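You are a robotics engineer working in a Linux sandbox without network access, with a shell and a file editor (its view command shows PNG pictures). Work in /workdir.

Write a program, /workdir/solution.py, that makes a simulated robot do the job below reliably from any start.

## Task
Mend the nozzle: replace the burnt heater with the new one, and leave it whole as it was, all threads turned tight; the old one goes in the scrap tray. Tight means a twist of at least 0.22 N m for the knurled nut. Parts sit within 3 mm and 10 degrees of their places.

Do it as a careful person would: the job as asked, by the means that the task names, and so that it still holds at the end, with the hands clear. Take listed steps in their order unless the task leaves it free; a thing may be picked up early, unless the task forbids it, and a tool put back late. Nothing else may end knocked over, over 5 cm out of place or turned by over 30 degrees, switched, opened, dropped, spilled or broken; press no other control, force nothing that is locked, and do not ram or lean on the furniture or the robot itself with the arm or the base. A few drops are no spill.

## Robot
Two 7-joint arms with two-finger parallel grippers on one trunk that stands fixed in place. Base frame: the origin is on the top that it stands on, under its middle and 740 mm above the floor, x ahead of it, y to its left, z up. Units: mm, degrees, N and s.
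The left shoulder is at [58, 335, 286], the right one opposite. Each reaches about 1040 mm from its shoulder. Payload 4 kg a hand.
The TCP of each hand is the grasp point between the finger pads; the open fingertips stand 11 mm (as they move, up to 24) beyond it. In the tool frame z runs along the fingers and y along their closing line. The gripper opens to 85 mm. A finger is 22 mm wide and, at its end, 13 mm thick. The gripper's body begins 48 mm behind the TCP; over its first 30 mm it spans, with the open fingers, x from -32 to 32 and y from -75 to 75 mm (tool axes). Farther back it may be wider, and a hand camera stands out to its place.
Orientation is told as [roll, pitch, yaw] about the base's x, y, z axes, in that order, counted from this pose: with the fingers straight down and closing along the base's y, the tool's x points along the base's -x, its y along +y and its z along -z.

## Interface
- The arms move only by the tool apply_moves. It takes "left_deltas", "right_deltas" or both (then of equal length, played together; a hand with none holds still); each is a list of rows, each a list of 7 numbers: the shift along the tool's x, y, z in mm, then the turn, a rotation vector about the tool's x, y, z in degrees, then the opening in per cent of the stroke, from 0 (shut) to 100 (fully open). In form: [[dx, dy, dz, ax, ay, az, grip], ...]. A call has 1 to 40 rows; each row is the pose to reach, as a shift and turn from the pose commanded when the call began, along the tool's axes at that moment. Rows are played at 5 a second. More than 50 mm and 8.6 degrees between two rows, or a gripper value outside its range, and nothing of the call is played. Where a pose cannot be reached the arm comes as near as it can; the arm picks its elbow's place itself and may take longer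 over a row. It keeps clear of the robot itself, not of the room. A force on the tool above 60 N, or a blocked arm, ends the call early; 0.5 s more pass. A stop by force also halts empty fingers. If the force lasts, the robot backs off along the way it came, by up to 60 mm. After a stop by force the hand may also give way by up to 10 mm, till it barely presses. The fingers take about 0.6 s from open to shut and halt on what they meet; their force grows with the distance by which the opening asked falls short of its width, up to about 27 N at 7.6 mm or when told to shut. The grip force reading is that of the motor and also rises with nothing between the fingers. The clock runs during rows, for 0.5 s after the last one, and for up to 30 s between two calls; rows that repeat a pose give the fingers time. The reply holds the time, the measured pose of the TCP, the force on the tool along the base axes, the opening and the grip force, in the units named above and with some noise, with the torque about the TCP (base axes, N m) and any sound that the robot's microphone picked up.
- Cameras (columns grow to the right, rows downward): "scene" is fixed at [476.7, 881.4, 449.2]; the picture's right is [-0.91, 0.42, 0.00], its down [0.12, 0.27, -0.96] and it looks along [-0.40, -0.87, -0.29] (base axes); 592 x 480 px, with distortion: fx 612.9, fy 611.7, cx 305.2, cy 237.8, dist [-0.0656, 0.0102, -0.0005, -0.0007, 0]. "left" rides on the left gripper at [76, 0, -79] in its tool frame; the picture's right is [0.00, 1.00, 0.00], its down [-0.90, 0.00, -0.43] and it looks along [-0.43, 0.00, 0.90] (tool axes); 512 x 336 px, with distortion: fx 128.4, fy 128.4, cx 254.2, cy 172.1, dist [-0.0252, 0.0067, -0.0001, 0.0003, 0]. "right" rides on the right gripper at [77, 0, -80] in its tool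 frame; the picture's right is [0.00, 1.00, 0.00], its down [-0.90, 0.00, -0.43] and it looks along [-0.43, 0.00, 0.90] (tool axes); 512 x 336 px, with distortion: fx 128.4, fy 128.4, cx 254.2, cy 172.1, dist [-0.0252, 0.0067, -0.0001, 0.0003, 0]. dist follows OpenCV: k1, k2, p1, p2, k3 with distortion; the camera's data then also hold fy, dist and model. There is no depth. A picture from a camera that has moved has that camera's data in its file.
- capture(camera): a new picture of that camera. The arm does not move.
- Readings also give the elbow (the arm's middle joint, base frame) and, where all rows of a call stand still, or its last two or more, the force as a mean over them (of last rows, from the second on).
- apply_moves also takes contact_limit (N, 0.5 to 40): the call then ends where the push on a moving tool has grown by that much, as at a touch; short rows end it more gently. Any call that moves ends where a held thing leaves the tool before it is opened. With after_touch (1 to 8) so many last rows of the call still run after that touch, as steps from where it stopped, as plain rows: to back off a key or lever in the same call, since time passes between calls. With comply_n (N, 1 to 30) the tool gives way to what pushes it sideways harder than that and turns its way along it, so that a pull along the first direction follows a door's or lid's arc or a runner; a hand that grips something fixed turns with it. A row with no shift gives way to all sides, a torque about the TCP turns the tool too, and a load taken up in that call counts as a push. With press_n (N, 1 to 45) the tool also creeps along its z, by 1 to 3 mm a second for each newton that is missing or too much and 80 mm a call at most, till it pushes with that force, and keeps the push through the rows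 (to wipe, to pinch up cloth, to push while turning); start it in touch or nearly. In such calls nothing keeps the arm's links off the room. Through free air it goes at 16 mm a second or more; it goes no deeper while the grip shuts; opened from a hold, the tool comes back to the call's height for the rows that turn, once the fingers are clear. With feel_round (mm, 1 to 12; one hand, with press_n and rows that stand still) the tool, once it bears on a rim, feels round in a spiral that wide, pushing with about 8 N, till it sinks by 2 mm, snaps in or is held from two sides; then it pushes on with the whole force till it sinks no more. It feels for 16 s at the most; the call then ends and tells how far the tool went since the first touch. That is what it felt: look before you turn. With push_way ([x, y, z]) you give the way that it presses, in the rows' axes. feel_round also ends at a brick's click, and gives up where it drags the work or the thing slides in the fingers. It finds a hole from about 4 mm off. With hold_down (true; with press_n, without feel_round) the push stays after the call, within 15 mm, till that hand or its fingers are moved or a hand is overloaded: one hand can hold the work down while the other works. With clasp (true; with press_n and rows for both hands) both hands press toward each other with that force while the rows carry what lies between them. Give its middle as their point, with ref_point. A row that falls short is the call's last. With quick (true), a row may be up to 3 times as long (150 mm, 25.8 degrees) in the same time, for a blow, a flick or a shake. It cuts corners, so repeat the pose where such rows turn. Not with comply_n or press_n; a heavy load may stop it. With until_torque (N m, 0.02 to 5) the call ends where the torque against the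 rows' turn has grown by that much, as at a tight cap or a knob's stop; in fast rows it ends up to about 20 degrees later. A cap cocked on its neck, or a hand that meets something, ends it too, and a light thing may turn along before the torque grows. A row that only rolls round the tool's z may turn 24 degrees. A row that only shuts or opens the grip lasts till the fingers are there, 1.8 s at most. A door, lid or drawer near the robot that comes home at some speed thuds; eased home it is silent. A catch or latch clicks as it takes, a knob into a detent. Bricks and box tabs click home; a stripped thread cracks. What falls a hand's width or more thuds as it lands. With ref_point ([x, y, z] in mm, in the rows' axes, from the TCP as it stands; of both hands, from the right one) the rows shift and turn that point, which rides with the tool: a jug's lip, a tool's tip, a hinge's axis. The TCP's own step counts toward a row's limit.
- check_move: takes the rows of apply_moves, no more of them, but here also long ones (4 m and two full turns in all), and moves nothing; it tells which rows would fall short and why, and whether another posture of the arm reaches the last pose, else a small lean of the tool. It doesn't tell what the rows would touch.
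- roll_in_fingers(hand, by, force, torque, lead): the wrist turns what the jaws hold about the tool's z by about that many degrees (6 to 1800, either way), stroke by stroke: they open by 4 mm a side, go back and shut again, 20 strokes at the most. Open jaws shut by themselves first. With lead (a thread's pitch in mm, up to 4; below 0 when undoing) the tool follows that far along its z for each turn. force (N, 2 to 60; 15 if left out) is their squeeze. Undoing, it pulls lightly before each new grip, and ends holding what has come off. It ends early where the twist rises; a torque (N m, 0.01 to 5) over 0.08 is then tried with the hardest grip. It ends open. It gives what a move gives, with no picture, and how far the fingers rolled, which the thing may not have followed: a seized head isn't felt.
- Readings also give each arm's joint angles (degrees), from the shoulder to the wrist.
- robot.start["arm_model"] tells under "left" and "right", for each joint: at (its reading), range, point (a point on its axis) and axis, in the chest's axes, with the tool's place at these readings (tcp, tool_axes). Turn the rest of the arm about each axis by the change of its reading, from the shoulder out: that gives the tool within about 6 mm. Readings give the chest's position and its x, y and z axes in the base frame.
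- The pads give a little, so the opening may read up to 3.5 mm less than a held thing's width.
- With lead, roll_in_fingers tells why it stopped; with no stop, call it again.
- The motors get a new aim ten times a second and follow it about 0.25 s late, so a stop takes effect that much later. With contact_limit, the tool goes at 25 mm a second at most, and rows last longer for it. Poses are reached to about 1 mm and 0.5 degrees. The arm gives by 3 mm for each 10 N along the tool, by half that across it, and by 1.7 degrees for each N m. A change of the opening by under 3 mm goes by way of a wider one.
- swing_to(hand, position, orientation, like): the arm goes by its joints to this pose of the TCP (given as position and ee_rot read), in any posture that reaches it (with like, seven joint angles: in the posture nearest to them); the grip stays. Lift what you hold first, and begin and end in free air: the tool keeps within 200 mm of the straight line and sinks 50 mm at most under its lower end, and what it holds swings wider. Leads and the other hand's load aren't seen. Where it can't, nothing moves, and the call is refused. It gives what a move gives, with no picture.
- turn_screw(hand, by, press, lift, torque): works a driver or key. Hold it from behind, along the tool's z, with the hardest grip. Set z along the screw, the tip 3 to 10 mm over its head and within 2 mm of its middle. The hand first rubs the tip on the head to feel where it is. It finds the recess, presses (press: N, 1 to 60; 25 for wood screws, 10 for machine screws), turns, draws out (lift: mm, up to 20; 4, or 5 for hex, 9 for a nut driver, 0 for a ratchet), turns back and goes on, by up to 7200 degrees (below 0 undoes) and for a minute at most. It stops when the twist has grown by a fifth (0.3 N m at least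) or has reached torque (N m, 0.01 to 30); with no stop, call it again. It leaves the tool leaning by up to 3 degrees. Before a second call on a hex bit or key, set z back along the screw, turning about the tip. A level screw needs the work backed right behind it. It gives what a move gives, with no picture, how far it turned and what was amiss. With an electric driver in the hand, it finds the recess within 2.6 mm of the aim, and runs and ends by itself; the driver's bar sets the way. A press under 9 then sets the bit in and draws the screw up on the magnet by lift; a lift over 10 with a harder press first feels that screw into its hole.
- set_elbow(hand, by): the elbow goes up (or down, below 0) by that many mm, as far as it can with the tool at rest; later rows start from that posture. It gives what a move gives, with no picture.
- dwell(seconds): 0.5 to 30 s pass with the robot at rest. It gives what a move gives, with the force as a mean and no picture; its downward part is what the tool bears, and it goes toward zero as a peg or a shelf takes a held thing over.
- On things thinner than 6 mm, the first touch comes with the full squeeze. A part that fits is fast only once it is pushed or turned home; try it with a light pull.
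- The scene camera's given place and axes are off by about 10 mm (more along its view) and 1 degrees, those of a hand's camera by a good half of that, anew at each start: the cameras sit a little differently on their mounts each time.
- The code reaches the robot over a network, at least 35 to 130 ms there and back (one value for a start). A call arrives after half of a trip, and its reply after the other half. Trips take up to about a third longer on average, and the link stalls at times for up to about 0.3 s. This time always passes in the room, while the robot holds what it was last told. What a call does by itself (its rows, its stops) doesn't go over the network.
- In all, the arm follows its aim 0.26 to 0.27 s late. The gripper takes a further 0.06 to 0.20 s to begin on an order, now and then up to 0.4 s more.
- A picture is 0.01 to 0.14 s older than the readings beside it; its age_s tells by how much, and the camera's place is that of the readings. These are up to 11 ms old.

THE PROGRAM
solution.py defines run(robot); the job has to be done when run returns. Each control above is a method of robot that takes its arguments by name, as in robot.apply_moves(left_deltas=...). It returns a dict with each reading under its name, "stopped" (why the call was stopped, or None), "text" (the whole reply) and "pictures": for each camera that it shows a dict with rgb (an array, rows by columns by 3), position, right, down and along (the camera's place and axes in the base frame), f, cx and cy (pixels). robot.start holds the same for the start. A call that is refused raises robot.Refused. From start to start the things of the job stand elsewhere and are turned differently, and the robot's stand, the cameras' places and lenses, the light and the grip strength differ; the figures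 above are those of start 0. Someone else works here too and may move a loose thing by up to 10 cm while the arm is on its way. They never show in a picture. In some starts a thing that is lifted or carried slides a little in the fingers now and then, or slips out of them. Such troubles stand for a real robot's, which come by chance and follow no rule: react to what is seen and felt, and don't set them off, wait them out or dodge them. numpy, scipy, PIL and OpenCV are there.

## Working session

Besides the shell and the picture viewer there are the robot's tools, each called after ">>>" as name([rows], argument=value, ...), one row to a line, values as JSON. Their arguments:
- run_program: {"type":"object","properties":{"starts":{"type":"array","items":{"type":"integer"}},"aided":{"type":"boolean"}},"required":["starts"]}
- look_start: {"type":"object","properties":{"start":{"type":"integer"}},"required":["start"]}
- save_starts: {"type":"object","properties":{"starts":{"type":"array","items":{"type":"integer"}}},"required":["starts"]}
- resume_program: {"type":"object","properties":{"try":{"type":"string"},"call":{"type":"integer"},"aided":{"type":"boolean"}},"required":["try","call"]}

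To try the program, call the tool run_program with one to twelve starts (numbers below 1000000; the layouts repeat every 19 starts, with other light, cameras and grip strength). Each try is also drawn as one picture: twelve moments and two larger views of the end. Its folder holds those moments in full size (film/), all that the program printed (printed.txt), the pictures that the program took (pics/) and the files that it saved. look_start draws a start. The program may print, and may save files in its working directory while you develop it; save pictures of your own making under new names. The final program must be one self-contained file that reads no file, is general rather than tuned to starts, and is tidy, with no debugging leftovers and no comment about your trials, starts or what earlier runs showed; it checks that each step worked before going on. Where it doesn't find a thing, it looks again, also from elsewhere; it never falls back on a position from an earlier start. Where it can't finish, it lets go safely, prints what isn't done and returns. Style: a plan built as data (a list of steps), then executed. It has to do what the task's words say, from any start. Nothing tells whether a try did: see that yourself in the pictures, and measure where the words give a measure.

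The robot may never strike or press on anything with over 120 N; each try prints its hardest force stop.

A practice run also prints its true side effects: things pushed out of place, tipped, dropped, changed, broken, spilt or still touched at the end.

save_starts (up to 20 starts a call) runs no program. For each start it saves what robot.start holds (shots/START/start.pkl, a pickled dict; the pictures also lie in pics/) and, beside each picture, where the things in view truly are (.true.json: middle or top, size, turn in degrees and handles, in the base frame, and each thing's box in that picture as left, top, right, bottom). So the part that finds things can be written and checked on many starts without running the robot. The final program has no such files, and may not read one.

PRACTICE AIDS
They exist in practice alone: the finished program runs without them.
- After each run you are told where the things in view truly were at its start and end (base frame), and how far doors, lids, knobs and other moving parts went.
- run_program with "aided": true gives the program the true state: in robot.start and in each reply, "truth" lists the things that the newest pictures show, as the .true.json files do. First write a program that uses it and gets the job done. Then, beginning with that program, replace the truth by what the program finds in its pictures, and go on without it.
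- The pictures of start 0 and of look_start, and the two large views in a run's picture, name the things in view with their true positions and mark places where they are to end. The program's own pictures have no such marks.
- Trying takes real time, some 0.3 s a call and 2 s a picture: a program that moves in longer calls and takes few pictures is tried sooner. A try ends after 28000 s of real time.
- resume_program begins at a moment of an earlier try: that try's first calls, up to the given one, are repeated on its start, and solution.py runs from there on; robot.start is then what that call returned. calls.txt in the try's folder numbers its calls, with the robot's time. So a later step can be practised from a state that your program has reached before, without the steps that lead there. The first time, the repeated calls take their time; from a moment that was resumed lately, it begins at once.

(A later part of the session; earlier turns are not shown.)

```bash
cd /workdir && cat dev/lg.sh dev/build.sh dev/chaos.py dev/p5.py dev/tq.py dev/res.py | head -220; ls dev
```

```text
#!/bin/bash
# lg.sh run [width]: the log without plain moves
grep -vE '^   #[0-9]+ (apply|swing|set_e)[^S]*$|^   #[0-9]+ snap' /workdir/runs/$1*/log.txt | sed -E "s/'name': '[a-z ]*', //; s/'size': [^]]*\], //; s/, 'foot_top_z[^}]*//; s/  +/ /g; s/\{'head pan[^}]*\}//; s/'(centre|yaw|tilt)': //g; s/\.0([],}])/\1/g; s/ F\[[^]]*\]//; s/^ #[0-9]+ check \(row [0-9]+: ([^;(]*).*/ check \1/; s/ [0-9.]+s$//" | uniq -c | sed -E 's/^ +1 //' | cut -c1-${2:-210}
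#!/bin/bash
# build.sh final|shadow [extra dev files]
cd /workdir
case $1 in
final) cat src/*.py > solution.py;;
shadow) cat src/*.py dev/logx.py dev/shadow.py ${@:2} > solution.py;;
esac
python -c "import ast;ast.parse(open('solution.py').read())"

# ---- practice only: let go of parts on purpose. DROPS: name -> list of (tilt, height of the part's middle)
DROPS=globals().get('DROPS',{}); CH={}
def prelude(J):
    J.eyes.look_afresh(J.bench.worker.name)
_put=Job.put
def put(J,move):
    arm,part=move.arm,move.arm.part
    rng=CH.setdefault('rng',np.random.default_rng(int(abs(SPY.start['chest position'][0]*1000+J.bench.centre[0]*100))+globals().get('SEED',0)))
    if DROPS.get(part.name) and not part.fallen and not (part.tumbled and move.place=='bench' and CH.get('skip',1)):
        tilt,height=DROPS[part.name].pop(0)
        spots=J.bench.spots(part,'bench')[:20]
        for k in range(200):
            spot=spots[rng.integers(len(spots))][0]
            tool=tool_pose(*place_of(spot)[:2],height+0.5*k,rng.uniform(0,360),tilt)
            tool=at(*(place_of(tool)-part.middle(tool@arm.hold)))@tool
            if arm.room(tool,STROKE,J.bench.obstacles(arm)+[LOOSE_THINGS],arm.load)>8:
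                try: J.travel(arm,tool)
                except Trouble as t:
                    if not arm.grips(part): raise
                    continue
                for dz in (120,100,80,60,40,20):
                    low=raised(tool,-dz)
                    if part.middle(low@arm.hold)[2]>55 and arm.room(at(z=np.linspace(0,-dz,6))@tool,STROKE,J.bench.obstacles(arm),arm.load).min()>8 and arm.can_follow([low],0,0):
                        arm.go(low,15); break
                log('CHAOS drop',part.name,tool_numbers(tool))
                arm.play([arm.aim]*4,STROKE); arm.play([raised(arm.aim,30),raised(arm.aim,60)],STROKE); arm.set_opening(0)
                raise Trouble('chaos drop of the '+part.name)
        log('CHAOS no room')
    return _put(J,move)
Job.put=put
DROPS={'guard':[(50,90),(50,90)],'nut':[(50,90)]}; SEED=2

_screw=Job.screw_on
def torque_check(J):
    _screw(J)
    arm=J.bench.worker; first,last=J.stroke_yaws(); J.reach_nut(last); J.eyes.look_afresh(arm.name); log('TQ before',SPY.truth['knurled nut'])
    J.regrip(arm,J.nut,J.on_nut,last)
    for k in range(0,24):
        arm.play([J.on_nut(last-0.5*k)]*4); J.eyes.look_afresh(arm.name); T=arm.reading('wrist_torque')[2]
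        log('TQ',k*0.5,'tool',round(float(yaw_of(arm.pose)),1),'T',T,'nut',SPY.truth['knurled nut']['yaw'])
        if abs(T)>0.55: break
    arm.let_go(J.nut.opening(),raised(arm.aim,45))
PLAN[-2]=(PLAN[-2][0],torque_check)
import base64
RESUME=pickle.loads(base64.b64decode('gASVthQAAAAAAAB9lCiMBGNhbGyUS5KMBHN0ZXCUSwyMBnRoaW5nc5R9lCiMBm5venpsZZQojARwb3N0lIwWbnVtcHkuX2NvcmUubXVsdGlhcnJheZSMDF9yZWNvbnN0cnVjdJSTlIwFbnVtcHmUjAduZGFycmF5lJOUSwCFlEMBYpSHlFKUKEsBSwRLBIaUaAqMBWR0eXBllJOUjAJmOJSJiIeUUpQoSwOMATyUTk5OSv////9K/////0sAdJRiiUOA6odm0/L/77/CAAyreAltv9mXGNwr6kk9yvLEOO0EXkCyAAyreAltP+iHZtPy/++/54P9xqIA6j2z/4nzf89YwGUnR3O9HWG9vaN2850A6j3////////vP1wndDQaWDK+AAAAAAAAAAAAAAAAAAAAAAAAAAAAAAAAAAAAAAAA8D+UdJRiiUsASwB0lIwKc2NyYXAgdHJheZQojAViZW5jaJRoCWgMSwCFlGgOh5RSlChLAUsESwSGlGgWiUOAlGXzJqxOrD+fo6hUePPvvwAAAAAAAAAA8X19oB4CWUCfo6hUePPvP5Rl8yasTqw/AAAAAAAAAAApt1+LD4NmQAAAAAAAAAAAAAAAAAAAAAAAAAAAAADwPwAAAAAAAAAAAAAAAAAAAAAAAAAAAAAAAAAAAAAAAAAAAAAAAAAA8D+UdJRiiUsASwB0lIwHbGVhZmxldJQoaB1oCWgMSwCFlGgOh5RSlChLAUsESwSGlGgWiUOAuP723bBz0j8MtTwhJKTuPwAAAAAAAAAA4G69M36eb0AMtTwhJKTuv7j+9t2wc9I/AAAAAAAAAAC0TsUc2VxqwAAAAAAAAAAAAAAAAAAAAAAAAAAAAADwPwAAAAAAAAAAAAAAAAAAAAAAAAAAAAAAAAAAAAAAAAAAAAAAAAAA8D+UdJRiiUsASwB0lIwDbnV0lChoHWgJaAxLAIWUaA6HlFKUKEsBSwRLBIaUaBaJQ4A5UM+ib4PoPxwWPFK3keS/AAAAAAAAAAC1FQFT461jQBwWPFK3keQ/OVDPom+D6D8AAAAAAAAAAJ0rBrOcUGvAAAAAAAAAAAAAAAAAAAAAAAAAAAAAAPA/rZtq5F3PUz4AAAAAAAAAAAAAAAAAAAAAAAAAAAAAAAAAAAAAAADwP5R0lGKJiYl0lIwEcmluZ5QoaB1oCWgMSwCFlGgOh5RSlChLAUsESwSGlGgWiUOA7Idm0/L/7787/wureAltvwAAAAAAAAAATKmCWmB7aUA7/wureAltP+yHZtPy/++/AAAAAAAAAAAFmRrkFbdzwAAAAAAAAAAAAAAAAAAAAAAAAAAAAADwP5RoB8Efq2M+AAAAAAAAAAAAAAAAAAAAAAAAAAAAAAAAAAAAAAAA8D+UdJRiiYmJdJSMBWd1YXJklCiMBGhhbmSUaAloDEsAhZRoDoeUUpQoSwFLBEsEhpRoFolDgN0nMg3A/++/ZTZDJC2vfL/o33guf09sv+9Ys77Ln11ArrMiagXMfD9stPPWiP/vvzqzs8QkaYC/TfPVmu/gWMApBOoPZ9lrv3V7nQDBdYC/UGW4JbD/7z9cs/WfirlkQAAAAAAAAAAAAAAAAAAAAAAAAAAAAAAAAAAAAAAAAPA/lHSUYoiIiXSUjAxidXJudCBoZWF0ZXKUKIwEdHJheZRoCWgMSwCFlGgOh5RSlChLAUsESwSGlGgWiUOA7Idm0/L/7787/wureAltvwAAAAAAAAAASak52ho6WUA7/wureAltP+yHZtPy/++/AAAAAAAAAACe/ae05cpmQAAAAAAAAAAAAAAAAAAAAAAAAAAAAADwPwAAAAAAABBAAAAAAAAAAAAAAAAAAAAAAAAAAAAAAAAAAAAAAAAA8D+UdJRiiYmJdJSMCm5ldyBoZWF0ZXKUKGgGaAloDEsAhZRoDoeUUpQoSwFLBEsEhpRoFolDgOqHZtPy/++/wgAMq3gJbb/ZlxjcK+pJPcryxDjtBF5AsgAMq3gJbT/oh2bT8v/vv+eD/caiAOo9s/+J83/PWMBlJ0dzvR1hvb2jdvOdAOo9////////7z/z0/b///9IQAAAAAAAAAAAAAAAAAAAAAAAAAAAAAAAAAAAAAAAAPA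/lHSUYomJiHSUdYwGbW91bnRzlH2UjARsZWZ0lGgJaAxLAIWUaA6HlFKUKEsBSwRLBIaUaBaJQ4Bx1NxxIP/vP51JKr7/6Go/u3wxvNgijT//308Bei0OwI2VGqiPqWu/DrJ2n8j/7z/2JaNmiFt6P3GawnZYxgXA8T/cK5EXjb8a3BnXL416v+CCBVYA/+8/X0gr1YklAsAAAAAAAAAAAAAAAAAAAAAAAAAAAAAAAAAAAAAAAADwP5R0lGJzjAZ3b3JrZXKUaFmMBHlhd3OUaAloDEsAhZRoDoeUUpQoSwFLG4WUaBaJQ9gAAAAAAKB0QAAAAAAAQHVAAAAAAADgdUAAAAAAAIB2QAAAAAAAIHdAAAAAAADAd0AAAAAAAGB4QAAAAAAAAHlAAAAAAACgeUAAAAAAAEB6QAAAAAAA4HpAAAAAAACAe0AAAAAAACB8QAAAAAAAwHxAAAAAAABgfUAAAAAAAAB+QAAAAAAAoH5AAAAAAABAf0AAAAAAAOB/QAAAAAAAQIBAAAAAAACQgEAAAAAAAOCAQAAAAAAAMIFAAAAAAACAgUAAAAAAANCBQAAAAAAAIIJAAAAAAABwgkCUdJRiaC1HQJb4AAAAAACMBGFybXOUfZQoaFkoaAloDEsAhZRoDoeUUpQoSwFLBEsEhpRoFolDgHG5O7WPxOs/WtyzV9TO3z/z3nguf09sPzMzMzMzs11ACL5oEznO3z+zjk4DfcTrvxezs8QkaYA/zczMzMzsWMCJO6LKYZh8P7N8UhYscnW/UGW4JbD/77+amZmZmSlsQAAAAAAAAAAAAAAAAAAAAAAAAAAAAAAAAAAAAAAAAPA/lHSUYkcAAAAAAAAAAE5oCWgMSwCFlGgOh5RSlChLAUsESwSGlGgWiUOAzgZBw+qn67+/0+j8HhngvwdcFDMmpqG8ADsDZX7D4r+/0+j8Hhngv88GQcPqp+s/q0xY6Hq2S7kAAAAAAAAAAOLWNpqZgZ48/HdF/dvBkTwAAAAAAADwvwDqOQAAwE1AAAAAAAAAAAAAAAAAAAAAAAAAAAAAAAAAAAAAAAAA8D+UdJRidJSMBXJpZ2h0lChoCWgMSwCFlGgOh5RSlChLAUsESwSGlGgWiUOAB1wUMyamkbwAAAAAAADwv0hdioXOd0M5AAAAAAAAPsAAAAAAAADwvwdcFDMmppE8B1wUMyamoTwAAAAAAPCEwAdcFDMmpqG8AAAAAAAAAAAAAAAAAADwvwAAAAAAIHxAAAAAAAAAAAAAAAAAAAAAAAAAAAAAAAAAAAAAAAAA8D+UdJRiR0BVQAAAAAAATk50lHWMBXN0YXJ0lH2UKIwHc3RvcHBlZJROjAZ0aW1lX3OURwAAAAAAAAAAjA1sZWZ0X3Bvc2l0aW9ulF2UKEdAd4GZmZmZmkfAFmZmZmZmZkdAe6AAAAAAAGWMC2xlZnRfZWVfcm90lF2UKEcAAAAAAAAAAEcAAAAAAAAAAEcAAAAAAAAAAGWMEGxlZnRfd3Jpc3RfZm9yY2WUXZQoRz/JmZmZmZmaR7/ZmZmZmZmaRwAAAAAAAAAAZYwRbGVmdF93cmlzdF90b3JxdWWUXZQoRz+EeuFHrhR7RwAAAAAAAAAARz+pmZmZmZmaZYwPbGVmdF9ncmlwX3dpZHRolEdAVUzMzMzMzYwRbGVmdF9maW5nZXJfZm9yY2WURwAAAAAAAAAAjBFsZWZ0X2pvaW50IGFuZ2xlc5RdlChHQEeZmZmZmZpHQDWzMzMzMzNHP/MzMzMzMzNHQEtAAAAAAABHv9mZmZmZmZpHQFnzMzMzMzNHQGC5mZmZmZpljApsZWZ0X2VsYm93lF2UKEdAZTZmZmZmZkdAa5ZmZmZmZkdAhRWZmZmZmmWMDnJpZ2h0X3Bvc2l0aW9ulF2UKEdAdNAAAAAAAEfAetgAAAAAAEdAe0ZmZmZmZmWMDHJpZ2h0X2VlX3JvdJRdlChHAAAAAAAAAABHAAAAAAAAAABHAAAAAAAAAABljBFyaWdodF93cmlzdF9mb3JjZZRdlChHv9mZmZmZmZpHv+MzMzMzMzNHAAAAAAAAAABljBJyaWdodF93cmlzdF90b3JxdWWUXZQoRz+euFHrhR64RwAAAAAAAAAARz+UeuFHrhR7ZYwQcmlnaHRfZ3JpcF93aWR0aJRHQFVAAAAAAACMEnJpZ2h0X2Zpbmdlcl9mb3JjZZRHAAAAAAAAAACMEnJpZ2h0X2pvaW50IGFuZ2xlc5RdlChHwEGMzMzMzM1HwATMzMzMzM1HwCtmZmZmZmZHQFVTMzMzMzNHv+ZmZmZmZmZHQFhTMzMzMzNHwGPWZmZmZmZljAtyaWdodF9lbGJvd5RdlChHQEQMzMzMzM1HwHQTMzMzMzNHQIYSZmZmZmZ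ljA5jaGVzdCBwb3NpdGlvbpRdlChHP7mZmZmZmZpHgAAAAAAAAABHQHHeZmZmZmZljApjaGVzdCBheGVzlF2UKF2UKEc/8AAAAAAAAEcAAAAAAAAAAEcAAAAAAAAAAGVdlChHAAAAAAAAAABHP/AAAAAAAABHAAAAAAAAAABlXZQoRwAAAAAAAAAARwAAAAAAAAAARz/wAAAAAAAAZWWMDmhlYWQgcGFuLCB0aWx0lF2UKEc/6ZmZmZmZmkdAUfMzMzMzM2WMCWFybV9tb2RlbJR9lCiMBGxlZnSUfZQojAJhdJRdlChHQEeYUeuFHrhHQDWwo9cKPXFHP/JmZmZmZmZHQEtBR64UeuFHv9uFHrhR64VHQFnz1wo9cKRHQGC4o9cKPXFljAVyYW5nZZRdlChdlChHwGXgAAAAAABHQGXgAAAAAABlXZQoR8BfgAAAAAAAR0BfgAAAAAAAZV2UKEfAZeAAAAAAAEdAZeAAAAAAAGVdlChHQAAAAAAAAABHQGIgAAAAAABlXZQoR8Bl4AAAAAAAR0Bl4AAAAAAAZV2UKEfAXUAAAAAAAEdAXUAAAAAAAGVdlChHwGXgAAAAAABHQGXgAAAAAABlZYwFcG9pbnSUXZQoXZQoR0BOAAAAAAAAR0B0oAAAAAAAR8BgCZmZmZmaZV2UKEdAT/MzMzMzM0dAdNszMzMzM0cAAAAAAAAAAGVdlChHQF5ZmZmZmZpHQHGQAAAAAABHQGhwAAAAAABlXZQoR0BlNmZmZmZmR0BrcAAAAAAAR0B4cAAAAAAAZV2UKEdAcxGZmZmZmkdAUTmZmZmZmkdAe4szMzMzM2VdlChHQHeBmZmZmZpHwBYAAAAAAABHQH0gAAAAAABlXZQoR0B3gAAAAAAAR8AWZmZmZmZmR0ByqAAAAAAAZWWMBGF4aXOUXZQoXZQoRwAAAAAAAAAARwAAAAAAAAAAR7/wAAAAAAAAZV2UKEc/53p4bCJoCkc/5b52yLQ5WEcAAAAAAAAAAGVdlChHP9ASBbwBo25Hv9FZs9B8hLZHP+28AaNuLrJlXZQoRz/nEMspXp4bRz/mLeANG3F2Rz9+T3Zf2K2sZV2UKEc/5X9itq59Vke/5nA6+36RAEc/zo24uscQy2VdlChHP+cbcXWOIZZHP+YjOcDr7fpHPyo24uscQy1lXZQoRz8qNuLrHEMtRz8aNuLrHEMtR7/wAAAAAAAAZWWMBnNsaWRlc5RdlCiJiYmJiYmJZYwDdGNwlF2UKEdAd4GZmZmZmkfAFmZmZmZmZkdAY5AAAAAAAGWMCXRvb2xfYXhlc5RdlChdlChHv/AAAAAAAABHAAAAAAAAAABHvyo24uscQy1lXZQoRwAAAAAAAAAARz/wAAAAAAAARz8aNuLrHEMtZV2UKEc/Kjbi6xxDLUc/Gjbi6xxDLUe/8AAAAAAAAGVldYwFcmlnaHSUfZQoaKxdlChHwEGGZmZmZmZHwAUKPXCj1wpHwCtmZmZmZmZHQFVRR64UeuFHv+UeuFHrhR9HQFhQo9cKPXFHwGPXrhR64UhlaK5dlChdlChHwGXgAAAAAABHQGXgAAAAAABlXZQoR8BfgAAAAAAAR0BfgAAAAAAAZV2UKEfAZeAAAAAAAEdAZeAAAAAAAGVdlChHQAAAAAAAAABHQGIgAAAAAABlXZQoR8Bl4AAAAAAAR0Bl4AAAAAAAZV2UKEfAXUAAAAAAAEdAXUAAAAAAAGVdlChHwGXgAAAAAABHQGXgAAAAAABlZWi3XZQoXZQoR0BOAAAAAAAAR8B0oAAAAAAAR8BgCZmZmZmaZV2UKEdATHMzMzMzM0fAdOZmZmZmZkcAAAAAAAAAAGVdlChHQEamZmZmZmZHwHThmZmZmZpHQGpGZmZmZmZlXZQoR0BD5mZmZmZmR8B0KZmZmZmaR0B6RMzMzMzNZV2UKEdAbVZmZmZmZkfAeHszMzMzM0dAe+mZmZmZmmVdlChHQHTLMzMzMzNHwHrbMzMzMzNHQHzBmZmZmZplXZQoR0B0zmZmZmZmR8B61mZmZmZmR0BySZmZmZmaZWVowF2UKF2UKEcAAAAAAAAAAEcAAAAAAAAAAEc/8AAAAAAAAGVdlChHP+JgqmTC+DhHP+ox+KCQLeBHAAAAAAAAAABlXZQoRz+jQE6kqMFVR7+bCJoCdSVGR7/v9v0h/y5JZV2UKEc/108NhE0BO0c/7cxj8UEgXEe/hlK9PDYRNGVdlChHv+2T3Zf2K2tHP9cKPXCj1wpHv8A6+36Q/5dlXZQoRz/XOcDr7fpERz/t0U47zTWoRz9DqSowVTJhZV2UKEe/QGJN0vGp/Ee/Ojbi6xxDLUc/8AAAAAAAAGVlaMldlCiJiYmJiYmJZWjLXZQoR0B0zmZmZmZmR8B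61mZmZmZmR0Bi0zMzMzMzZWjNXZQoXZQoR7/wAAAAAAAARz8zqSowVTJhR79AYk3S8an8ZV2UKEc/M6kqMFUyYUc/8AAAAAAAAEc/Ojbi6xxDLWVdlChHP0BiTdLxqfxHPzo24uscQy1Hv/AAAAAAAABlZXV1dXUu'))
base.py
build.sh
cam.py
chaos.py
data.py
dims.py
drops.py
e1.py
e10.py
e2.py
e3.py
e4.py
e5.py
e6.py
e7.py
e8.py
e9.py
ed.py
fake.py
fallback_v1.py
gd.py
holds.py
leaf.py
lg.sh
lg2.py
lg_proto.py
logx.py
map.py
mkresume.py
mont.py
offplan.py
ov.py
p1.py
p2.py
p3.py
p4.py
p5.py
plugs.py
prof.py
res.py
seat.py
selfc.py
shadow.py
src_old
src_v1
src_v2
src_v3
src_v4
src_v5
t.py
t2.py
tq.py
trutheyes.py
tube.py
vlib.py
vt.py
```

```bash
cd /workdir && bash dev/lg.sh 037_start205 170 | head -230
```

```text
== Step 1: look round the bench.
== Step 2: find the nozzle.
== Step 3: look at it from above.
== Step 4: find the leaflet.
== Step 5: measure the nozzle.
== Step 6: find the scrap tray.
== Step 7: find the new heater.
== Step 8: unscrew the nut and set it aside.
== Step 9: set the clamp ring aside.
== Step 10: set the heat guard aside.
== Step 11: put the burnt heater in the scrap tray.
== Step 12: fit the new heater.
== Step 13: refit the heat guard.
lying_guard 0.14 mid [ 87.7 -163.4 38. ] axis [0.26, 0.97, 0]
locate guard lost hand glimpse=[120.1 -99.2 83.9] [0.19, 0.2, 0.24, 0.63]
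lying_guard 0.31 mid [169.8 -60.4 38. ] axis [-0.1, 0.99, 0]
locate guard at [120.1 -99.2 50. ] err [1.1 1.8 0. ] yaw -1.4 tilt 0.0/0 post glimpse=[120.1 -99.2 79.4] [0.3, 0.2, 0.35, 0.57]
next_move left post score 25 put [120.1 -99.2 109. 110.2 0. ]
 #157 apply l t376/49 p[122.0 -99.7 221.6] r[0.3 0.1 109.6] T0.00 w0.0 q[92 22 14 96 -6 62 -5] STOP 12: the held thing left the tool 
== Trouble: the guard did not come up: stopped in row 12 (left hand): the held thing left the tool; the commanded pose is now the measured one.
lying_guard 0.08 mid [ 180.4 -273.8 26. ] axis [0.98, 0.22, 0]
locate guard lost hand glimpse=None [0.18, 0.15, 0.18, 0.39]
lying_guard 0.21 mid [300.6 49. 26. ] axis [0.99, -0.13, 0]
locate guard lost hand glimpse=[120.1 -99.2 79.4] [0.19, 0.19, 0.19, 0.42]
lying_guard 0.23 mid [303. 52. 26.] axis [1, 0.02, 0]
locate guard at [120.1 -99.2 51.5] err [0.1 1.8 1.5] yaw 0.2 tilt 0.0/0 post glimpse=[120.1 -99.2 80.9] [0.18, 0.21, 0.18, 0.49]
next_move left post score 25 put [120.1 -99.2 109. 110.6 0. ]
CHAOS drop guard [ 176.5 -368. 153.3 19. 50. ]
== Trouble: chaos drop of the guard.
lying_guard 0.25 mid [ 218.6 -363.8 26. ] axis [1, -0.09, 0]
locate guard lost hand glimpse=None [0.21, 0.24, 0.13]
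lying_guard 0.93 mid [ 257.6 -356.1 26. ] axis [-0.92, -0.39, 0]
locate guard lost hand glimpse=[ 257.6 -356.1 26. ] [0.28, 0.21, 0.18]
lying_guard 1.08 mid [ 261.3 -361.9 26. ] axis [-0.86, -0.51, 0]
locate guard FALLEN mid=[ 261.3 -361.9 26. ] axis=[-0.86, -0.51, 0] truth={[261, -362, 25], -58, 90} bench glimpse=[ 261.3 -361.9 26. ] [0.19, 0.26, 0.18]
next_move left bench score 6 put [ 202.1 -238.7 38.2 -20. 15. ]
confirm True guard FALLEN mid=[ 260.3 -362.6 26. ] axis=[-0.85, -0.53, 0] truth={[261, -362, 25], -58, 90} moved [-1.4 -0. 0. ] [0.33]
check_hold guard FALLEN mid=[ 215.6 -244.5 95.2] axis=[-0.94, 0.34, 0] truth={[216, -245, 95], -109, 90} change [-0. 0. 0. -0. -0. -0.] [0.44, 0.43]
 #199 apply l t514/249 p[202.0 -239.6 39.7] r[-0.2 14.9 -20] T-0.02 w50.5 q[69 60 -3 61 -10 69 134] STOP 21: touch 
lower guard above 0.1
lying_guard 0.78 mid [ 215.4 -243.9 26. ] axis [-0.92, 0.38, 0]
locate guard lost bench glimpse=[ 215.4 -243.9 26. ] [0.32, 0.3, 0.31]
lying_guard 0.49 mid [ 216.8 -244. 26. ] axis [-0.93, 0.36, 0]
locate guard FALLEN mid=[ 216.8 -244. 26. ] axis=[-0.93, 0.36, 0] truth={[216, -245, 25], -110, 90} bench glimpse=[ 216.8 -244. 26. ] [0.23, 0.25, 0.24]
next_move left bench score -1 put [ 209.7 -241.4 57.7 -20. -30. ]
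next_move left bench score 11 put [ 103.3 -238.7 56.5 -150. -45. ]
confirm True guard FALLEN mid=[ 219.7 -243. 26. ] axis=[-0.9, 0.44, 0] truth={[216, -245, 25], -110, 90} moved [ 1.8 -1.4 0. ] [0.29]
check_hold guard at [ 94.3 -243.6 69.4] err [0.3 0.4 1.4] yaw 75.9 tilt 0.2/0 change [ 0. 0. 0. -0. -0. 0.] [0.47, 0.41]
 #216 apply l t563/316 p[102.4 -238.8 56.7] r[0.2 -45.2 -150.1] T-0.01 w50.6 q[39 63 -42 91 -16 33 -78] STOP 19: touch 
lower guard above 0.7
lying_guard 0.26 mid [ 75.6 -245.9 26. ] axis [-0.07, -1, 0]
locate guard lost bench glimpse=[ 96.4 -243.4 29.4] [0.5, 0.23, 0.22]
lying_guard 0.48 mid [ 189. -257.2 26. ] axis [0.99, 0.1, 0]
locate guard at [ 95.6 -243.5 0. ] err [1.6 0.5 0. ] yaw 76.0 tilt 0.0/0 bench glimpse=[ 95.6 -243.5 29.4] [0.51, 0.25, 0.26]
next_move left bench score -1 put [ 209.7 -241.4 57.7 -20. -30. ]
confirm True guard at [ 95.7 -243.4 0. ] err [1.7 0.6 0. ] yaw 76.0 tilt 0.0/0 moved [0.1 0.2 0. ] [0.5]
CHAOS drop guard [ 57.6 -192.3 140.6 33.7 50. ]
== Trouble: chaos drop of the guard.
lying_guard 0.07 mid [ 71. -256.2 26. ] axis [-0.96, 0.29, 0]
locate guard lost hand glimpse=None [0.18, 0.2, 0.19]
lying_guard 1.04 mid [ 166.6 -177.4 26. ] axis [-1, 0.01, 0]
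locate guard lost hand glimpse=[ 166.6 -177.4 26. ] [0.16, 0.26, 0.24]
lying_guard 0.45 mid [ 166.4 -181.6 26. ] axis [-1, -0, 0]
locate guard FALLEN mid=[ 166.4 -181.6 26. ] axis=[-1, -0, 0] truth={[166, -182, 25], -90, 90} bench glimpse=[ 166.4 -181.6 26. ] [0.18, 0.26, 0.15]
next_move left bench score 12 put [ 11.3 -182.5 54.6 50. -0. ]
confirm True guard FALLEN mid=[ 166. -182.6 26. ] axis=[-1, -0.01, 0] truth={[166, -182, 25], -90, 90} moved [-0.4 -1. 0. ] [0.45]
      6  check the arm would meet the other arm
== Trouble: the left arm did not get there: there is no clear way.
move_from_hand left bench score 125 put [ 37.1 -162. 53.8 60. -0. ]
check_hold guard FALLEN mid=[ 12.6 -148.1 95.5] axis=[-0.87, 0.5, -0] truth={[38, -163, 95], -121, 90} change [ 0. 0. -0. -0. 0. 0.] [0.1, 0.11]
 #263 apply l t696/457 p[35.1 -163.6 55.2] r[-0.3 0.3 59.6] T-0.08 w59.9 q[102 42 15 96 -15 43 40] STOP 20: touch 
lower guard above 1.4
lying_guard 0.46 mid [ 39.4 -159.1 26. ] axis [-0.92, 0.39, 0]
locate guard lost bench glimpse=[ 39.4 -159.1 26. ] [0.29, 0.27, 0.28]
lying_guard 1.05 mid [ 35.4 -162.9 26. ] axis [-0.87, 0.49, 0]
locate guard lost bench glimpse=[ 35.4 -162.9 26. ] [0.24, 0.24, 0.23]
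lying_guard 0.61 mid [ 39.1 -157.9 26. ] axis [-0.87, 0.49, 0]
locate guard FALLEN mid=[ 39.1 -157.9 26. ] axis=[-0.87, 0.49, 0] truth={[35, -165, 25], -121, 90} bench glimpse=[ 39.1 -157.9 26. ] [0.22, 0.25, 0.22]
next_move right bench score 7 put [ 132.5 20.7 59. -160. -0. ]
next_move right bench score -24 put [ -22. 141.2 53.9 -180. 60. ]
calibrate right mount [0. 0. 0. 0. 0. 0.] [0.39]
confirm True guard FALLEN mid=[ 39.1 -157.9 26. ] axis=[-0.87, 0.49, 0] truth={[35, -165, 25], -121, 90} moved [0. 0. 0.] []
== Trouble: the right arm did not get there: there is no clear way.
move_from_hand right bench score 23 put [ 141.1 44.3 36.2 -110. -30. ]
check_hold guard FALLEN mid=[133.6 21.4 95.3] axis=[0.34, 0.94, 0] truth={[130, 13, 96], 154, 91} change [ 0. 0. 0. -0. -0. 0.] [0.37, 0.38]
 #292 apply r t811/604 p[140.9 45.2 35.8] r[0.0 -30.0 -109.9] T-0.01 w50.4 q[67 54 -15 87 8 71 -13] STOP 19: touch 
lower guard above -0.4
lying_guard 0.96 mid [127.3 15.1 26. ] axis [0.41, 0.91, 0]
locate guard lost bench glimpse=[127.3 15.1 26. ] [0.31, 0.33, 0.29]
lying_guard 0.57 mid [127.4 15.1 26. ] axis [0.4, 0.92, 0]
locate guard FALLEN mid=[127.4 15.1 26. ] axis=[0.4, 0.92, 0] truth={[129, 14, 25], 159, 90} bench glimpse=[127.4 15.1 26. ] [0.26, 0.27, 0.25]
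next_move left bench score 6 put [ 11.3 -146.9 54.6 90. -0. ]
confirm True guard FALLEN mid=[129. 14.4 26. ] axis=[0.35, 0.94, 0] truth={[129, 14, 25], 159, 90} moved [ 3.2 -1.2 0. ] [0.43]
 #308 apply l t865/671 p[129.2 17.1 122.7] r[0.0 0.1 -20.5] T0.03 w0.0 q[37 29 -54 124 34 44 87] STOP 7: the held thing left the tool 
== Trouble: the guard did not come up: stopped in row 7 (left hand): the held thing left the tool; the commanded pose is now the measured one.
lying_guard 0.84 mid [132.6 29.4 26. ] axis [0.29, 0.96, 0]
locate guard lost hand glimpse=[132.6 29.4 26. ] [0.27, 0.34, 0.22]
lying_guard 0.95 mid [132.6 29.1 26. ] axis [0.28, 0.96, 0]
locate guard FALLEN mid=[132.6 29.1 26. ] axis=[0.28, 0.96, 0] truth={[132, 29, 25], 163, 90} bench glimpse=[132.6 29.1 26. ] [0.27, 0.28, 0.24]
next_move left bench score 9 put [ 199. -237.6 38.6 160. -0. ]
confirm True guard FALLEN mid=[131.2 27.6 26. ] axis=[0.32, 0.95, 0] truth={[132, 29, 25], 163, 90} moved [-2.4 -1.2 0. ] [0.3]
check_hold guard FALLEN mid=[ 217.5 -243.6 94.1] axis=[-0.94, 0.34, 0.09] truth={[216, -243, 94], -95, 86} change [ 5.8 0. -1.2 -0. -5.4 -0. ] [0.27, 0.4]
 #325 apply l t910/737 p[198.5 -238.3 39.9] r[0.3 5.5 160.1] T0.01 w50.2 q[75 51 -7 79 14 48 -68] STOP 21: touch 
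lower guard above 0.2
lying_guard 0.97 mid [ 217.5 -237. 26. ] axis [-0.95, 0.33, 0]
locate guard lost bench glimpse=[ 217.5 -237. 26. ] [0.24, 0.22, 0.21]
lying_guard 0.50 mid [ 214. -243.7 26. ] axis [-0.96, 0.29, 0]
locate guard FALLEN mid=[ 214. -243.7 26. ] axis=[-0.96, 0.29, 0] truth={[213, -244, 25], -110, 90} bench glimpse=[ 214. -243.7 26. ] [0.26, 0.23, 0.24]
next_move left bench score -1 put [ 209.7 -241.4 57.7 -20. -30. ]
next_move left bench score 15 put [ 103.3 -238.7 56.5 30. 45. ]
confirm True guard FALLEN mid=[ 210.1 -243.7 26. ] axis=[-0.96, 0.26, 0] truth={[213, -244, 25], -110, 90} moved [-3.7 0.9 0. ] [0.35]
check_hold guard at [ 93.7 -244.5 67.8] err [-1.3 -0.5 1.8] yaw -75.0 tilt 1.0/1 change [ 2.4 -0. -3.6 -0. -0.9 0. ] [0.63, 0.78]
 #343 apply l t957/808 p[105.0 -238.7 61.8] r[-0.3 44.2 29.8] T-0.02 w50.7 q[52 55 -19 92 -45 42 124] STOP 19: touch 
lower guard above 1.4
lying_guard 0.23 mid [ 99.7 -182. 26. ] axis [-0.21, 0.98, 0]
locate guard lost bench glimpse=[ 96.5 -243.4 29.4] [0.8, 0.24, 0.25]
lying_guard 0.31 mid [ 234.1 -274.9 26. ] axis [-0.91, 0.42, 0]
locate guard at [ 97.3 -243.3 0. ] err [0.3 0.7 0. ] yaw -75.0 tilt 0.0/0 bench glimpse=[ 97.3 -243.3 29.4] [0.62, 0.2, 0.23]
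next_move left bench score -1 put [ 209.7 -241.4 57.7 -20. -30. ]
confirm True guard at [ 98.4 -243.5 0. ] err [1.4 0.5 0. ] yaw -75.0 tilt 0.0/0 moved [ 1.1 -0.2 0. ] [0.5]
 #355 apply l t991/856 p[103.1 -239.7 127.6] r[0.4 -29.9 -140.1] T-0.01 w0.0 q[92 43 35 95 -65 59 -66] STOP 7: the held thing left the tool 
== Trouble: the guard did not come up: stopped in row 7 (left hand): the held thing left the tool; the commanded pose is now the measured one.
lying_guard 0.45 mid [ 186.1 -262.5 26. ] axis [0.98, 0.21, 0]
locate guard lost hand glimpse=[ 92.8 -253.9 29.4] [0.51, 0.22, 0.23]
lying_guard 0.41 mid [ 186.4 -261.5 26. ] axis [1, 0.01, 0]
locate guard at [ 92.6 -253.1 0. ] err [0.6 0.9 0. ] yaw -101.9 tilt 0.0/0 bench glimpse=[ 92.6 -253.1 29.4] [0.5, 0.24, 0.21]
next_move left bench score -3 put [ 138. 23.9 57.7 -150. -30. ]
confirm True guard at [ 93.6 -253.7 0. ] err [1.6 0.3 0. ] yaw -101.9 tilt 0.0/0 moved [ 1. -0.6 0. ] [0.49]
check_hold guard at [132.4 21.9 69.4] err [2.4 0.9 0.4] yaw -104.6 tilt 0.2/1 change [ 0. 0. -0. 0. 0. 0.] [0.58, 0.58]
 #374 apply l t1048/934 p[137.6 23.2 57.4] r[0.2 -30.2 -149.8] T-0.03 w51.6 q[75 40 39 133 -70 57 -8] STOP 19: touch 
lower guard above 0.2
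confirm True guard at [131.7 19.6 -0. ] err [ 0.7 0.6 -0. ] yaw -104.9 tilt 0.0/0 moved [-0.8 -1.1 0. ] [0.7]
next_move left post score 24 put [120.1 -99.2 109. 179.7 0. ]
confirm True guard at [131.6 19.2 -0. ] err [ 0.6 0.2 -0. ] yaw -104.9 tilt 0.0/0 moved [-0.1 -0.4 0. ] [0.68]
check_hold guard at [119.6 -99. 164.7] err [ 0.6 -0. -0.3] yaw -105.1 tilt 0.3/0 change [ 0. 0. 0. 0. 0. -0.] [0.4, 0.41]
 #388 apply l t1070/969 p[120.2 -99.0 128.3] r[0.2 0.2 179.8] T0.00 w50.7 q[114 35 48 106 -32 53 -51] STOP 22: touch 
lower guard above 17.6
turn_to_stop 100 False above 18.7
turn_to_stop 100 False above 16.6
 #394 apply l t1111/1049 p[120.1 -99.7 107.9] r[-0.3 0.1 93.1] T-0.12 w50.2 q[42 55 -72 104 58 68 -47] STOP 36: the torque grew by the amount asked 
turn_to_stop 100 True above -1.1
turn_to_stop -24 False above -1.3
feel_for_slot ok
== Step 14: refit the clamp ring.
next_move left post score 25 put [120.1 -99.2 132.4 150. -0. ]
confirm True ring at [ 204.7 -313.3 0. ] err [ 0.7 -0.3 -0.5] yaw -1.2 tilt 0.0/0 moved [0.8 2.2 0. ] [0.55]
check_hold ring at [117.4 -98.4 162.9] err [ 0.4 -0.4 -0.6] yaw -0.9 tilt 0.2/0 change [-0. -0. 0. 0. -0. 0.] [0.58, 0.59]
 #408 apply l t1141/1093 p[119.7 -100.6 132.7] r[-0.1 0.4 149.8] T-0.01 w51.9 q[44 45 -62 102 46 62 -94] STOP 17: touch 
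lower ring above 0.1
== Step 15: screw the nut on tight.
next_move left post score 25 put [120.1 -99.2 149.8 110. -0. ]
confirm True nut at [ 158.2 -227.6 0. ] err [ 0.2 -0.6 -0.5] yaw -2.0 tilt 0.0/0 moved [ 0.8 -9.1 0. ] [0.49]
== Trouble: the nut has shifted.
next_move left post score 25 put [ 120.1 -99.2 149.8 -130. -0. ]
confirm True nut at [ 158.6 -226.7 0. ] err [ 0.6 0.3 -0.5] yaw -2.0 tilt 0.0/0 moved [0.4 0.9 0. ] [0.59]
CHAOS drop nut [ 142.4 -247.4 133.7 35.9 50. ]
== Trouble: chaos drop of the nut.
locate nut lost hand glimpse=[ 63.3 -270.6 18.5] [0.36, 0.36, 0.33]
locate nut lost hand glimpse=[ 63.5 -269.5 18.5] [0.35, 0.36, 0.34]
locate nut FALLEN mid=[ 63.8 -269.2 18.5] axis=[-0.85, 0.53, 0] truth={[62, -274, 18], -109, 88} bench glimpse=[ 63.8 -269.2 18.5] [0.34, 0.35, 0.26]
      2 == Trouble: no arm has room to stand the nut up.
locate nut lost bench glimpse=[ 139.2 -148.7 30.5] [0.37, 0.37, 0.38]
locate nut lost bench glimpse=[ 62.4 -276. 18.5] [0.38, 0.37, 0.37]
locate nut FALLEN mid=[ 61.6 -276. 18.5] axis=[0.97, -0.26, 0] truth={[62, -274, 18], -109, 89} bench glimpse=[ 61.6 -276. 18.5] [0.38, 0.38, 0.35]
      4 == Trouble: no arm has room to stand the nut up.
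locate nut lost bench glimpse=[ 64.2 -285.1 18.5] [0.35, 0.34, 0.38]
== Trouble: the left arm did not get there: the arm fell short.
locate nut lost bench glimpse=[ 64.2 -285.1 18.5] [0.35, 0.34, 0.38]
locate nut lost bench glimpse=[ 62.4 -275.9 18.5] [0.35, 0.36, 0.23]
locate nut FALLEN mid=[ 61.8 -276.4 18.5] axis=[0.97, -0.26, 0] truth={[62, -274, 18], -109, 90} bench glimpse=[ 61.8 -276.4 18.5] [0.38, 0.39, 0.34]
      3 == Trouble: no arm has room to stand the nut up.
locate nut lost bench glimpse=[ 62.8 -278. 18.5] [0.39, 0.35, 0.38]
locate nut lost bench glimpse=[ 61.7 -276. 18.5] [0.37, 0.35, 0.38]
locate nut FALLEN mid=[ 62. -276.3 18.5] axis=[-0.95, 0.31, 0] truth={[62, -274, 18], -109, 90} bench glimpse=[ 62. -276.3 18.5] [0.4, 0.4, 0.38]
      4 == Trouble: no arm has room to stand the nut up.
== Not done: screw the nut on tight; take the hands away.
```

```bash
cd /workdir && cp -r src dev/src_v6 && cat dev/ed.py && cat dev/fake.py && cat dev/shadow.py
```

```text
def sub(f,a,b,n=1):
    f='/workdir/'+(f if '.' in f else 'src/'+f+'.py'); s=open(f).read(); assert s.count(a)>=1,(f,a); assert n==0 or s.count(a)==n,(f,a,s.count(a)); open(f,'w').write(s.replace(a,b))
def between(f,a,b,new):
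    f='/workdir/'+(f if '.' in f else 'src/'+f+'.py'); s=open(f).read(); i=s.index(a); j=s.index(b,i) if b else len(s); open(f,'w').write(s[:i]+new+s[j:])
# kinematic stand-in for the robot, with true poses for eyes: checks the job's logic and planning offline
exec(open('/workdir/dev/vlib.py').read())
TN={'scrap tray':'scrap tray','leaflet':'leaflet','nozzle':'knurled nut','new heater':'heater'}
def true_pose(T,n):
    t=T[TN[n]]
    if n=='scrap tray': return at(*t.get('top',t.get('centre'))[:2],0,t['yaw'])
    if n=='leaflet': return at(*t['centre'][:2],0,t['yaw'])@at(0,-96.5,0)
    return at(*t['centre'][:2],0,t['yaw']-90)@at(-11.5*(n=='new heater'))
class R:
    Refused=KeyError
def setup(s,verbose=False):
    d=SURVEY[s]; T=truth(d); r=R(); r.start=pickle.load(open(d+'/start.pkl','rb')); J=Job(r); J.rows=0; J.T=T
    Arm.pose=property(lambda a:a.aim); Arm.width=property(lambda a:a.opening); Arm.grips=lambda a,p:True; Arm.can_follow=lambda *a:True
    def play(a,poses,openings=None,**k):
        a.rows(poses,0); a.aim=poses[-1]; J.rows+=len(poses)+2.5
        if openings is not None: a.opening=float(np.ravel(openings)[-1]) or 41.
        if 'until_torque' in k and J.undone<50: a.aim=poses[0]; return 'stop'
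        if k.get('contact_limit')==5 and J.undone<1440: return 'stop'
    Arm.play=play; Arm.reading=lambda a,w,f=READING:np.array([0,0,999.]) if w=='elbow' else np.ones(7) if w=='joint angles' else f(a,w)
    for a in J.arms: a.aim=a.rest_pose()
    E=J.eyes
    class V: pass
    def look(c):
        v=V(); a=[a for a in J.arms if a.name==c][0]; v.frame=a.aim@CAMERA; E.views.append(v)
        if verbose and len(E.views)>1: print('  look',c,tool_numbers(a.aim))
    E.look=look
    def locate(th,around,insist): th.pose=true_pose(T,th.name) if th.pose is None else th.pose; th.lost=False; J.bench.ground+=[th.middle(th.pose)]*isinstance(th,Part)
    E.locate=locate; E.confirm=lambda th:True; E.check_hold=lambda a:None; E.with_plug=lambda *a:None
    E.measure_nozzle=lambda c:E.mounts.update({c:0})
    def lower(a,g): a.aim=g@np.linalg.inv(a.hold); J.rows+=25; return 0
    J.lower=lower; J.feel_for_fork=lambda *a:None
    def td(a,g): a.aim=g; J.rows+=20; return 0
    Arm.touch_down=td
    put=J.put
    def put2(m):
        if verbose or m.score<6 or m.arm is not J.bench.worker: print('  ',m.arm.part.name,m.place,m.arm.name,'%.0f'%m.score,tool_numbers(m.arm.aim),tool_numbers(m.goal@m.grip))
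        put(m)
    J.put=put2
    return J,r
np.set_printoptions(precision=0)
POSE=Arm.pose; READING=Arm.reading
if __name__=='__main__':
  for s in (map(int,sys.argv[1:]) if sys.argv[1:] else sorted(SURVEY)):
    Arm.pose=POSE; J,r=setup(s,len(sys.argv)>1); t=time.time()
    for title,step,*args in PLAN[1:]:
        if not attempt(J,step,args,4): print('FAIL',title); break
    print(s,J.bench.worker.name,J.bench.work_yaws[[0,-1]],J.bench.centre[:2],'rows',J.rows,'%.0fs'%(time.time()-t),flush=True)


TN={'nut':'knurled nut','ring':'clamp ring','guard':'heat guard','burnt heater':'burnt heater','new heater':'heater','scrap tray':'scrap tray','leaflet':'leaflet','nozzle':'knurled nut'}
SPY=None
np.set_printoptions(suppress=True,precision=1,linewidth=200)
def true_pose(t,th):
    if th.name=='scrap tray': return at(*t.get('top',t.get('centre'))[:2],0,t['yaw'])
    if th.name=='leaflet': return at(*t['centre'][:2],0,t['yaw'])@at(0,-96.5,0)
    if th.name=='nozzle': return at(*t['centre'][:2],0,t['yaw']-90)
    return at(*t['centre'],t['yaw']-90)@at(-11.5*(th.key=='plug'),0,-th.height/2)
def err(th,pose):
    t=SPY.truth.get(TN[th.name])
    if pose is None or t is None: return f'{th.name} pose={None if pose is None else np.r_[place_of(pose),yaw_of(pose)]} truth={t}'
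    if 20<t.get('tilt',0) or pose[2,2]<0.8: return f'{th.name} FALLEN mid={th.middle(pose)} axis={pose[:3,2].round(2).tolist()} truth={t}'
    P=true_pose(t,th); return f'{th.name} at {place_of(pose)} err {place_of(pose-P)} yaw {wrap(yaw_of(pose)-yaw_of(P)):.1f} tilt {np.degrees(np.arccos(min(pose[2,2],1))):.1f}/{t.get("tilt")}'
def hook(cls,name,after=None,before=None):
    f=getattr(cls,name)
    def g(s,*a,**k):
        b=before(s,*a) if before else None; t=time.time(); r=f(s,*a,**k)
        if after: log(name,after(s,r,b,*a),'%.1fs'%(time.time()-t))
        return r
    setattr(cls,name,g)
_rating=rating; RAT=[]
def rating(*a):
    r=_rating(*a); RAT.append(round(float(r),2)); return r
def rats():
    r=list(RAT); RAT.clear(); return r
def tag(s,cam):
    B=s.bench; SPY.tag=dict(things={n:(p.place,p.pose,p.lost,getattr(p,'tumbled',0)) for n,p in B.things.items()},mounts=dict(s.mounts),hold={a.name:(a.part.name,a.hold) for a in B.arms if a.part},fresh=not s.views,why=[f.function for f in inspect.stack()[2:6]])
import inspect,sys,traceback
hook(Eyes,'look',before=tag)
hook(Eyes,'locate',lambda s,r,b,th,*a:f'{(th.name+' lost') if th.lost else err(th,th.pose)} {th.place} glimpse={r} {rats()}')
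hook(Eyes,'confirm',lambda s,r,b,th:f'{r} {err(th,th.pose)} moved {place_of(th.pose-b)} {rats()}',lambda s,th:th.pose)
hook(Eyes,'measure_nozzle',lambda s,r,b,c:f"{err(s.bench.things['nozzle'],s.bench.post)}")
hook(Eyes,'calibrate',lambda s,r,b,c,*a:f"{c} mount {step_between(np.eye(4),s.mounts.get(c,np.eye(4)))} {rats()}")
hook(Eyes,'check_hold',lambda s,r,b,a:f'{err(a.part,a.pose@a.hold)} change {step_between(b,a.hold)} {rats()}',lambda s,a:a.hold.copy())
hook(Eyes,'with_plug',lambda s,r,b,p,*pose:f'{r[1]} {err(p,r[0])}')
hook(Eyes,'lying_guard',lambda s,r,b,p,a:f'{r[0]:.2f} mid {p.middle(r[1])} axis {r[1][:3,2].round(2).tolist()}')
hook(Job,'feel_for_fork',lambda *a:'ok')
hook(Job,'feel_for_slot',lambda *a:'ok')
hook(Job,'turn_to_stop',lambda s,r,b,a,seat,d:f'{d:.0f} {r} above {(a.pose@a.hold)[2,3]-seat[2,3]:.1f}')
hook(Job,'lower',lambda s,r,b,a,g:f'{a.part.name} above {r:.1f}')
hook(Job,'stroke',lambda s,r,b,*a:f'undone {s.undone:.0f} {bool(r)}')
hook(Bench,'choose_worker',lambda s,r,b:f'{s.worker.name} {s.work_yaws[[0,-1]]}')
for n in('next_move','move_from_hand'): hook(Bench,n,lambda s,r,b,*a:f'{r.arm.name} {r.place} score {r.score:.0f} put {tool_numbers(r.goal@r.grip)}')
def print(*a):
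    log('==',*a)
    if sys.exc_info()[0] not in (None,Trouble): log(traceback.format_exc())
    if not a[0].startswith('Step') and a[0] not in SAID: builtins.print(a[0][:110]); SAID.add(a[0])
SAID=set(); RESUME=None; STEP=[0]; STATES=open('states.pkl','wb')
def getstate(J):
    B=J.bench
    return dict(call=SPY.calls,step=STEP[0],things={n:(p.place,p.pose,p.lost,getattr(p,'tumbled',0),getattr(p,'seated',0)) for n,p in B.things.items()},mounts=J.eyes.mounts,worker=B.worker and B.worker.name,yaws=B.work_yaws,nut=J.undone,arms={a.name:(a.aim,a.opening,a.part and a.part.name,a.hold) for a in J.arms})
def setstate(J,S):
    B=J.bench
    for n,v in S['things'].items(): p=B.things[n]; p.place,p.pose,p.lost,p.tumbled,p.seated=(*v,v[0]=='post')[:5]
    J.eyes.mounts=S['mounts']; B.work_yaws=S['yaws']; J.undone=S['nut']
    for a in J.arms:
        if a.name==S['worker']: B.worker=a
        if a.name in S['arms']: a.aim,a.opening,n,a.hold=S['arms'][a.name]; a.part=B.things.get(n)
def prelude(J): pass
_init=Job.__init__
def init(J,robot):
    _init(J,robot); SPY.onstate=lambda:(pickle.dump(getstate(J),STATES),STATES.flush())
    if RESUME: setstate(J,RESUME); SPY.calls=RESUME['call']; J.recover(); prelude(J)
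Job.__init__=init
_attempt=attempt
def attempt(job,step,arguments,tries):
    k=[i for i,p in enumerate(PLAN) if p[1] is step and list(p[2:])==list(arguments)][0]; STEP[0]=k
    if RESUME and k<RESUME['step']: return True
    return _attempt(job,step,arguments,tries)
_run=run
def run(robot):
    global SPY
    if RESUME:
        for k,v in RESUME['start'].items(): robot.start.setdefault(k,v)
    SPY=Spy(robot)
    try: _run(SPY)
    except SystemExit: pass
    except Exception:
        log(traceback.format_exc()); builtins.print(traceback.format_exc()[-400:])
```

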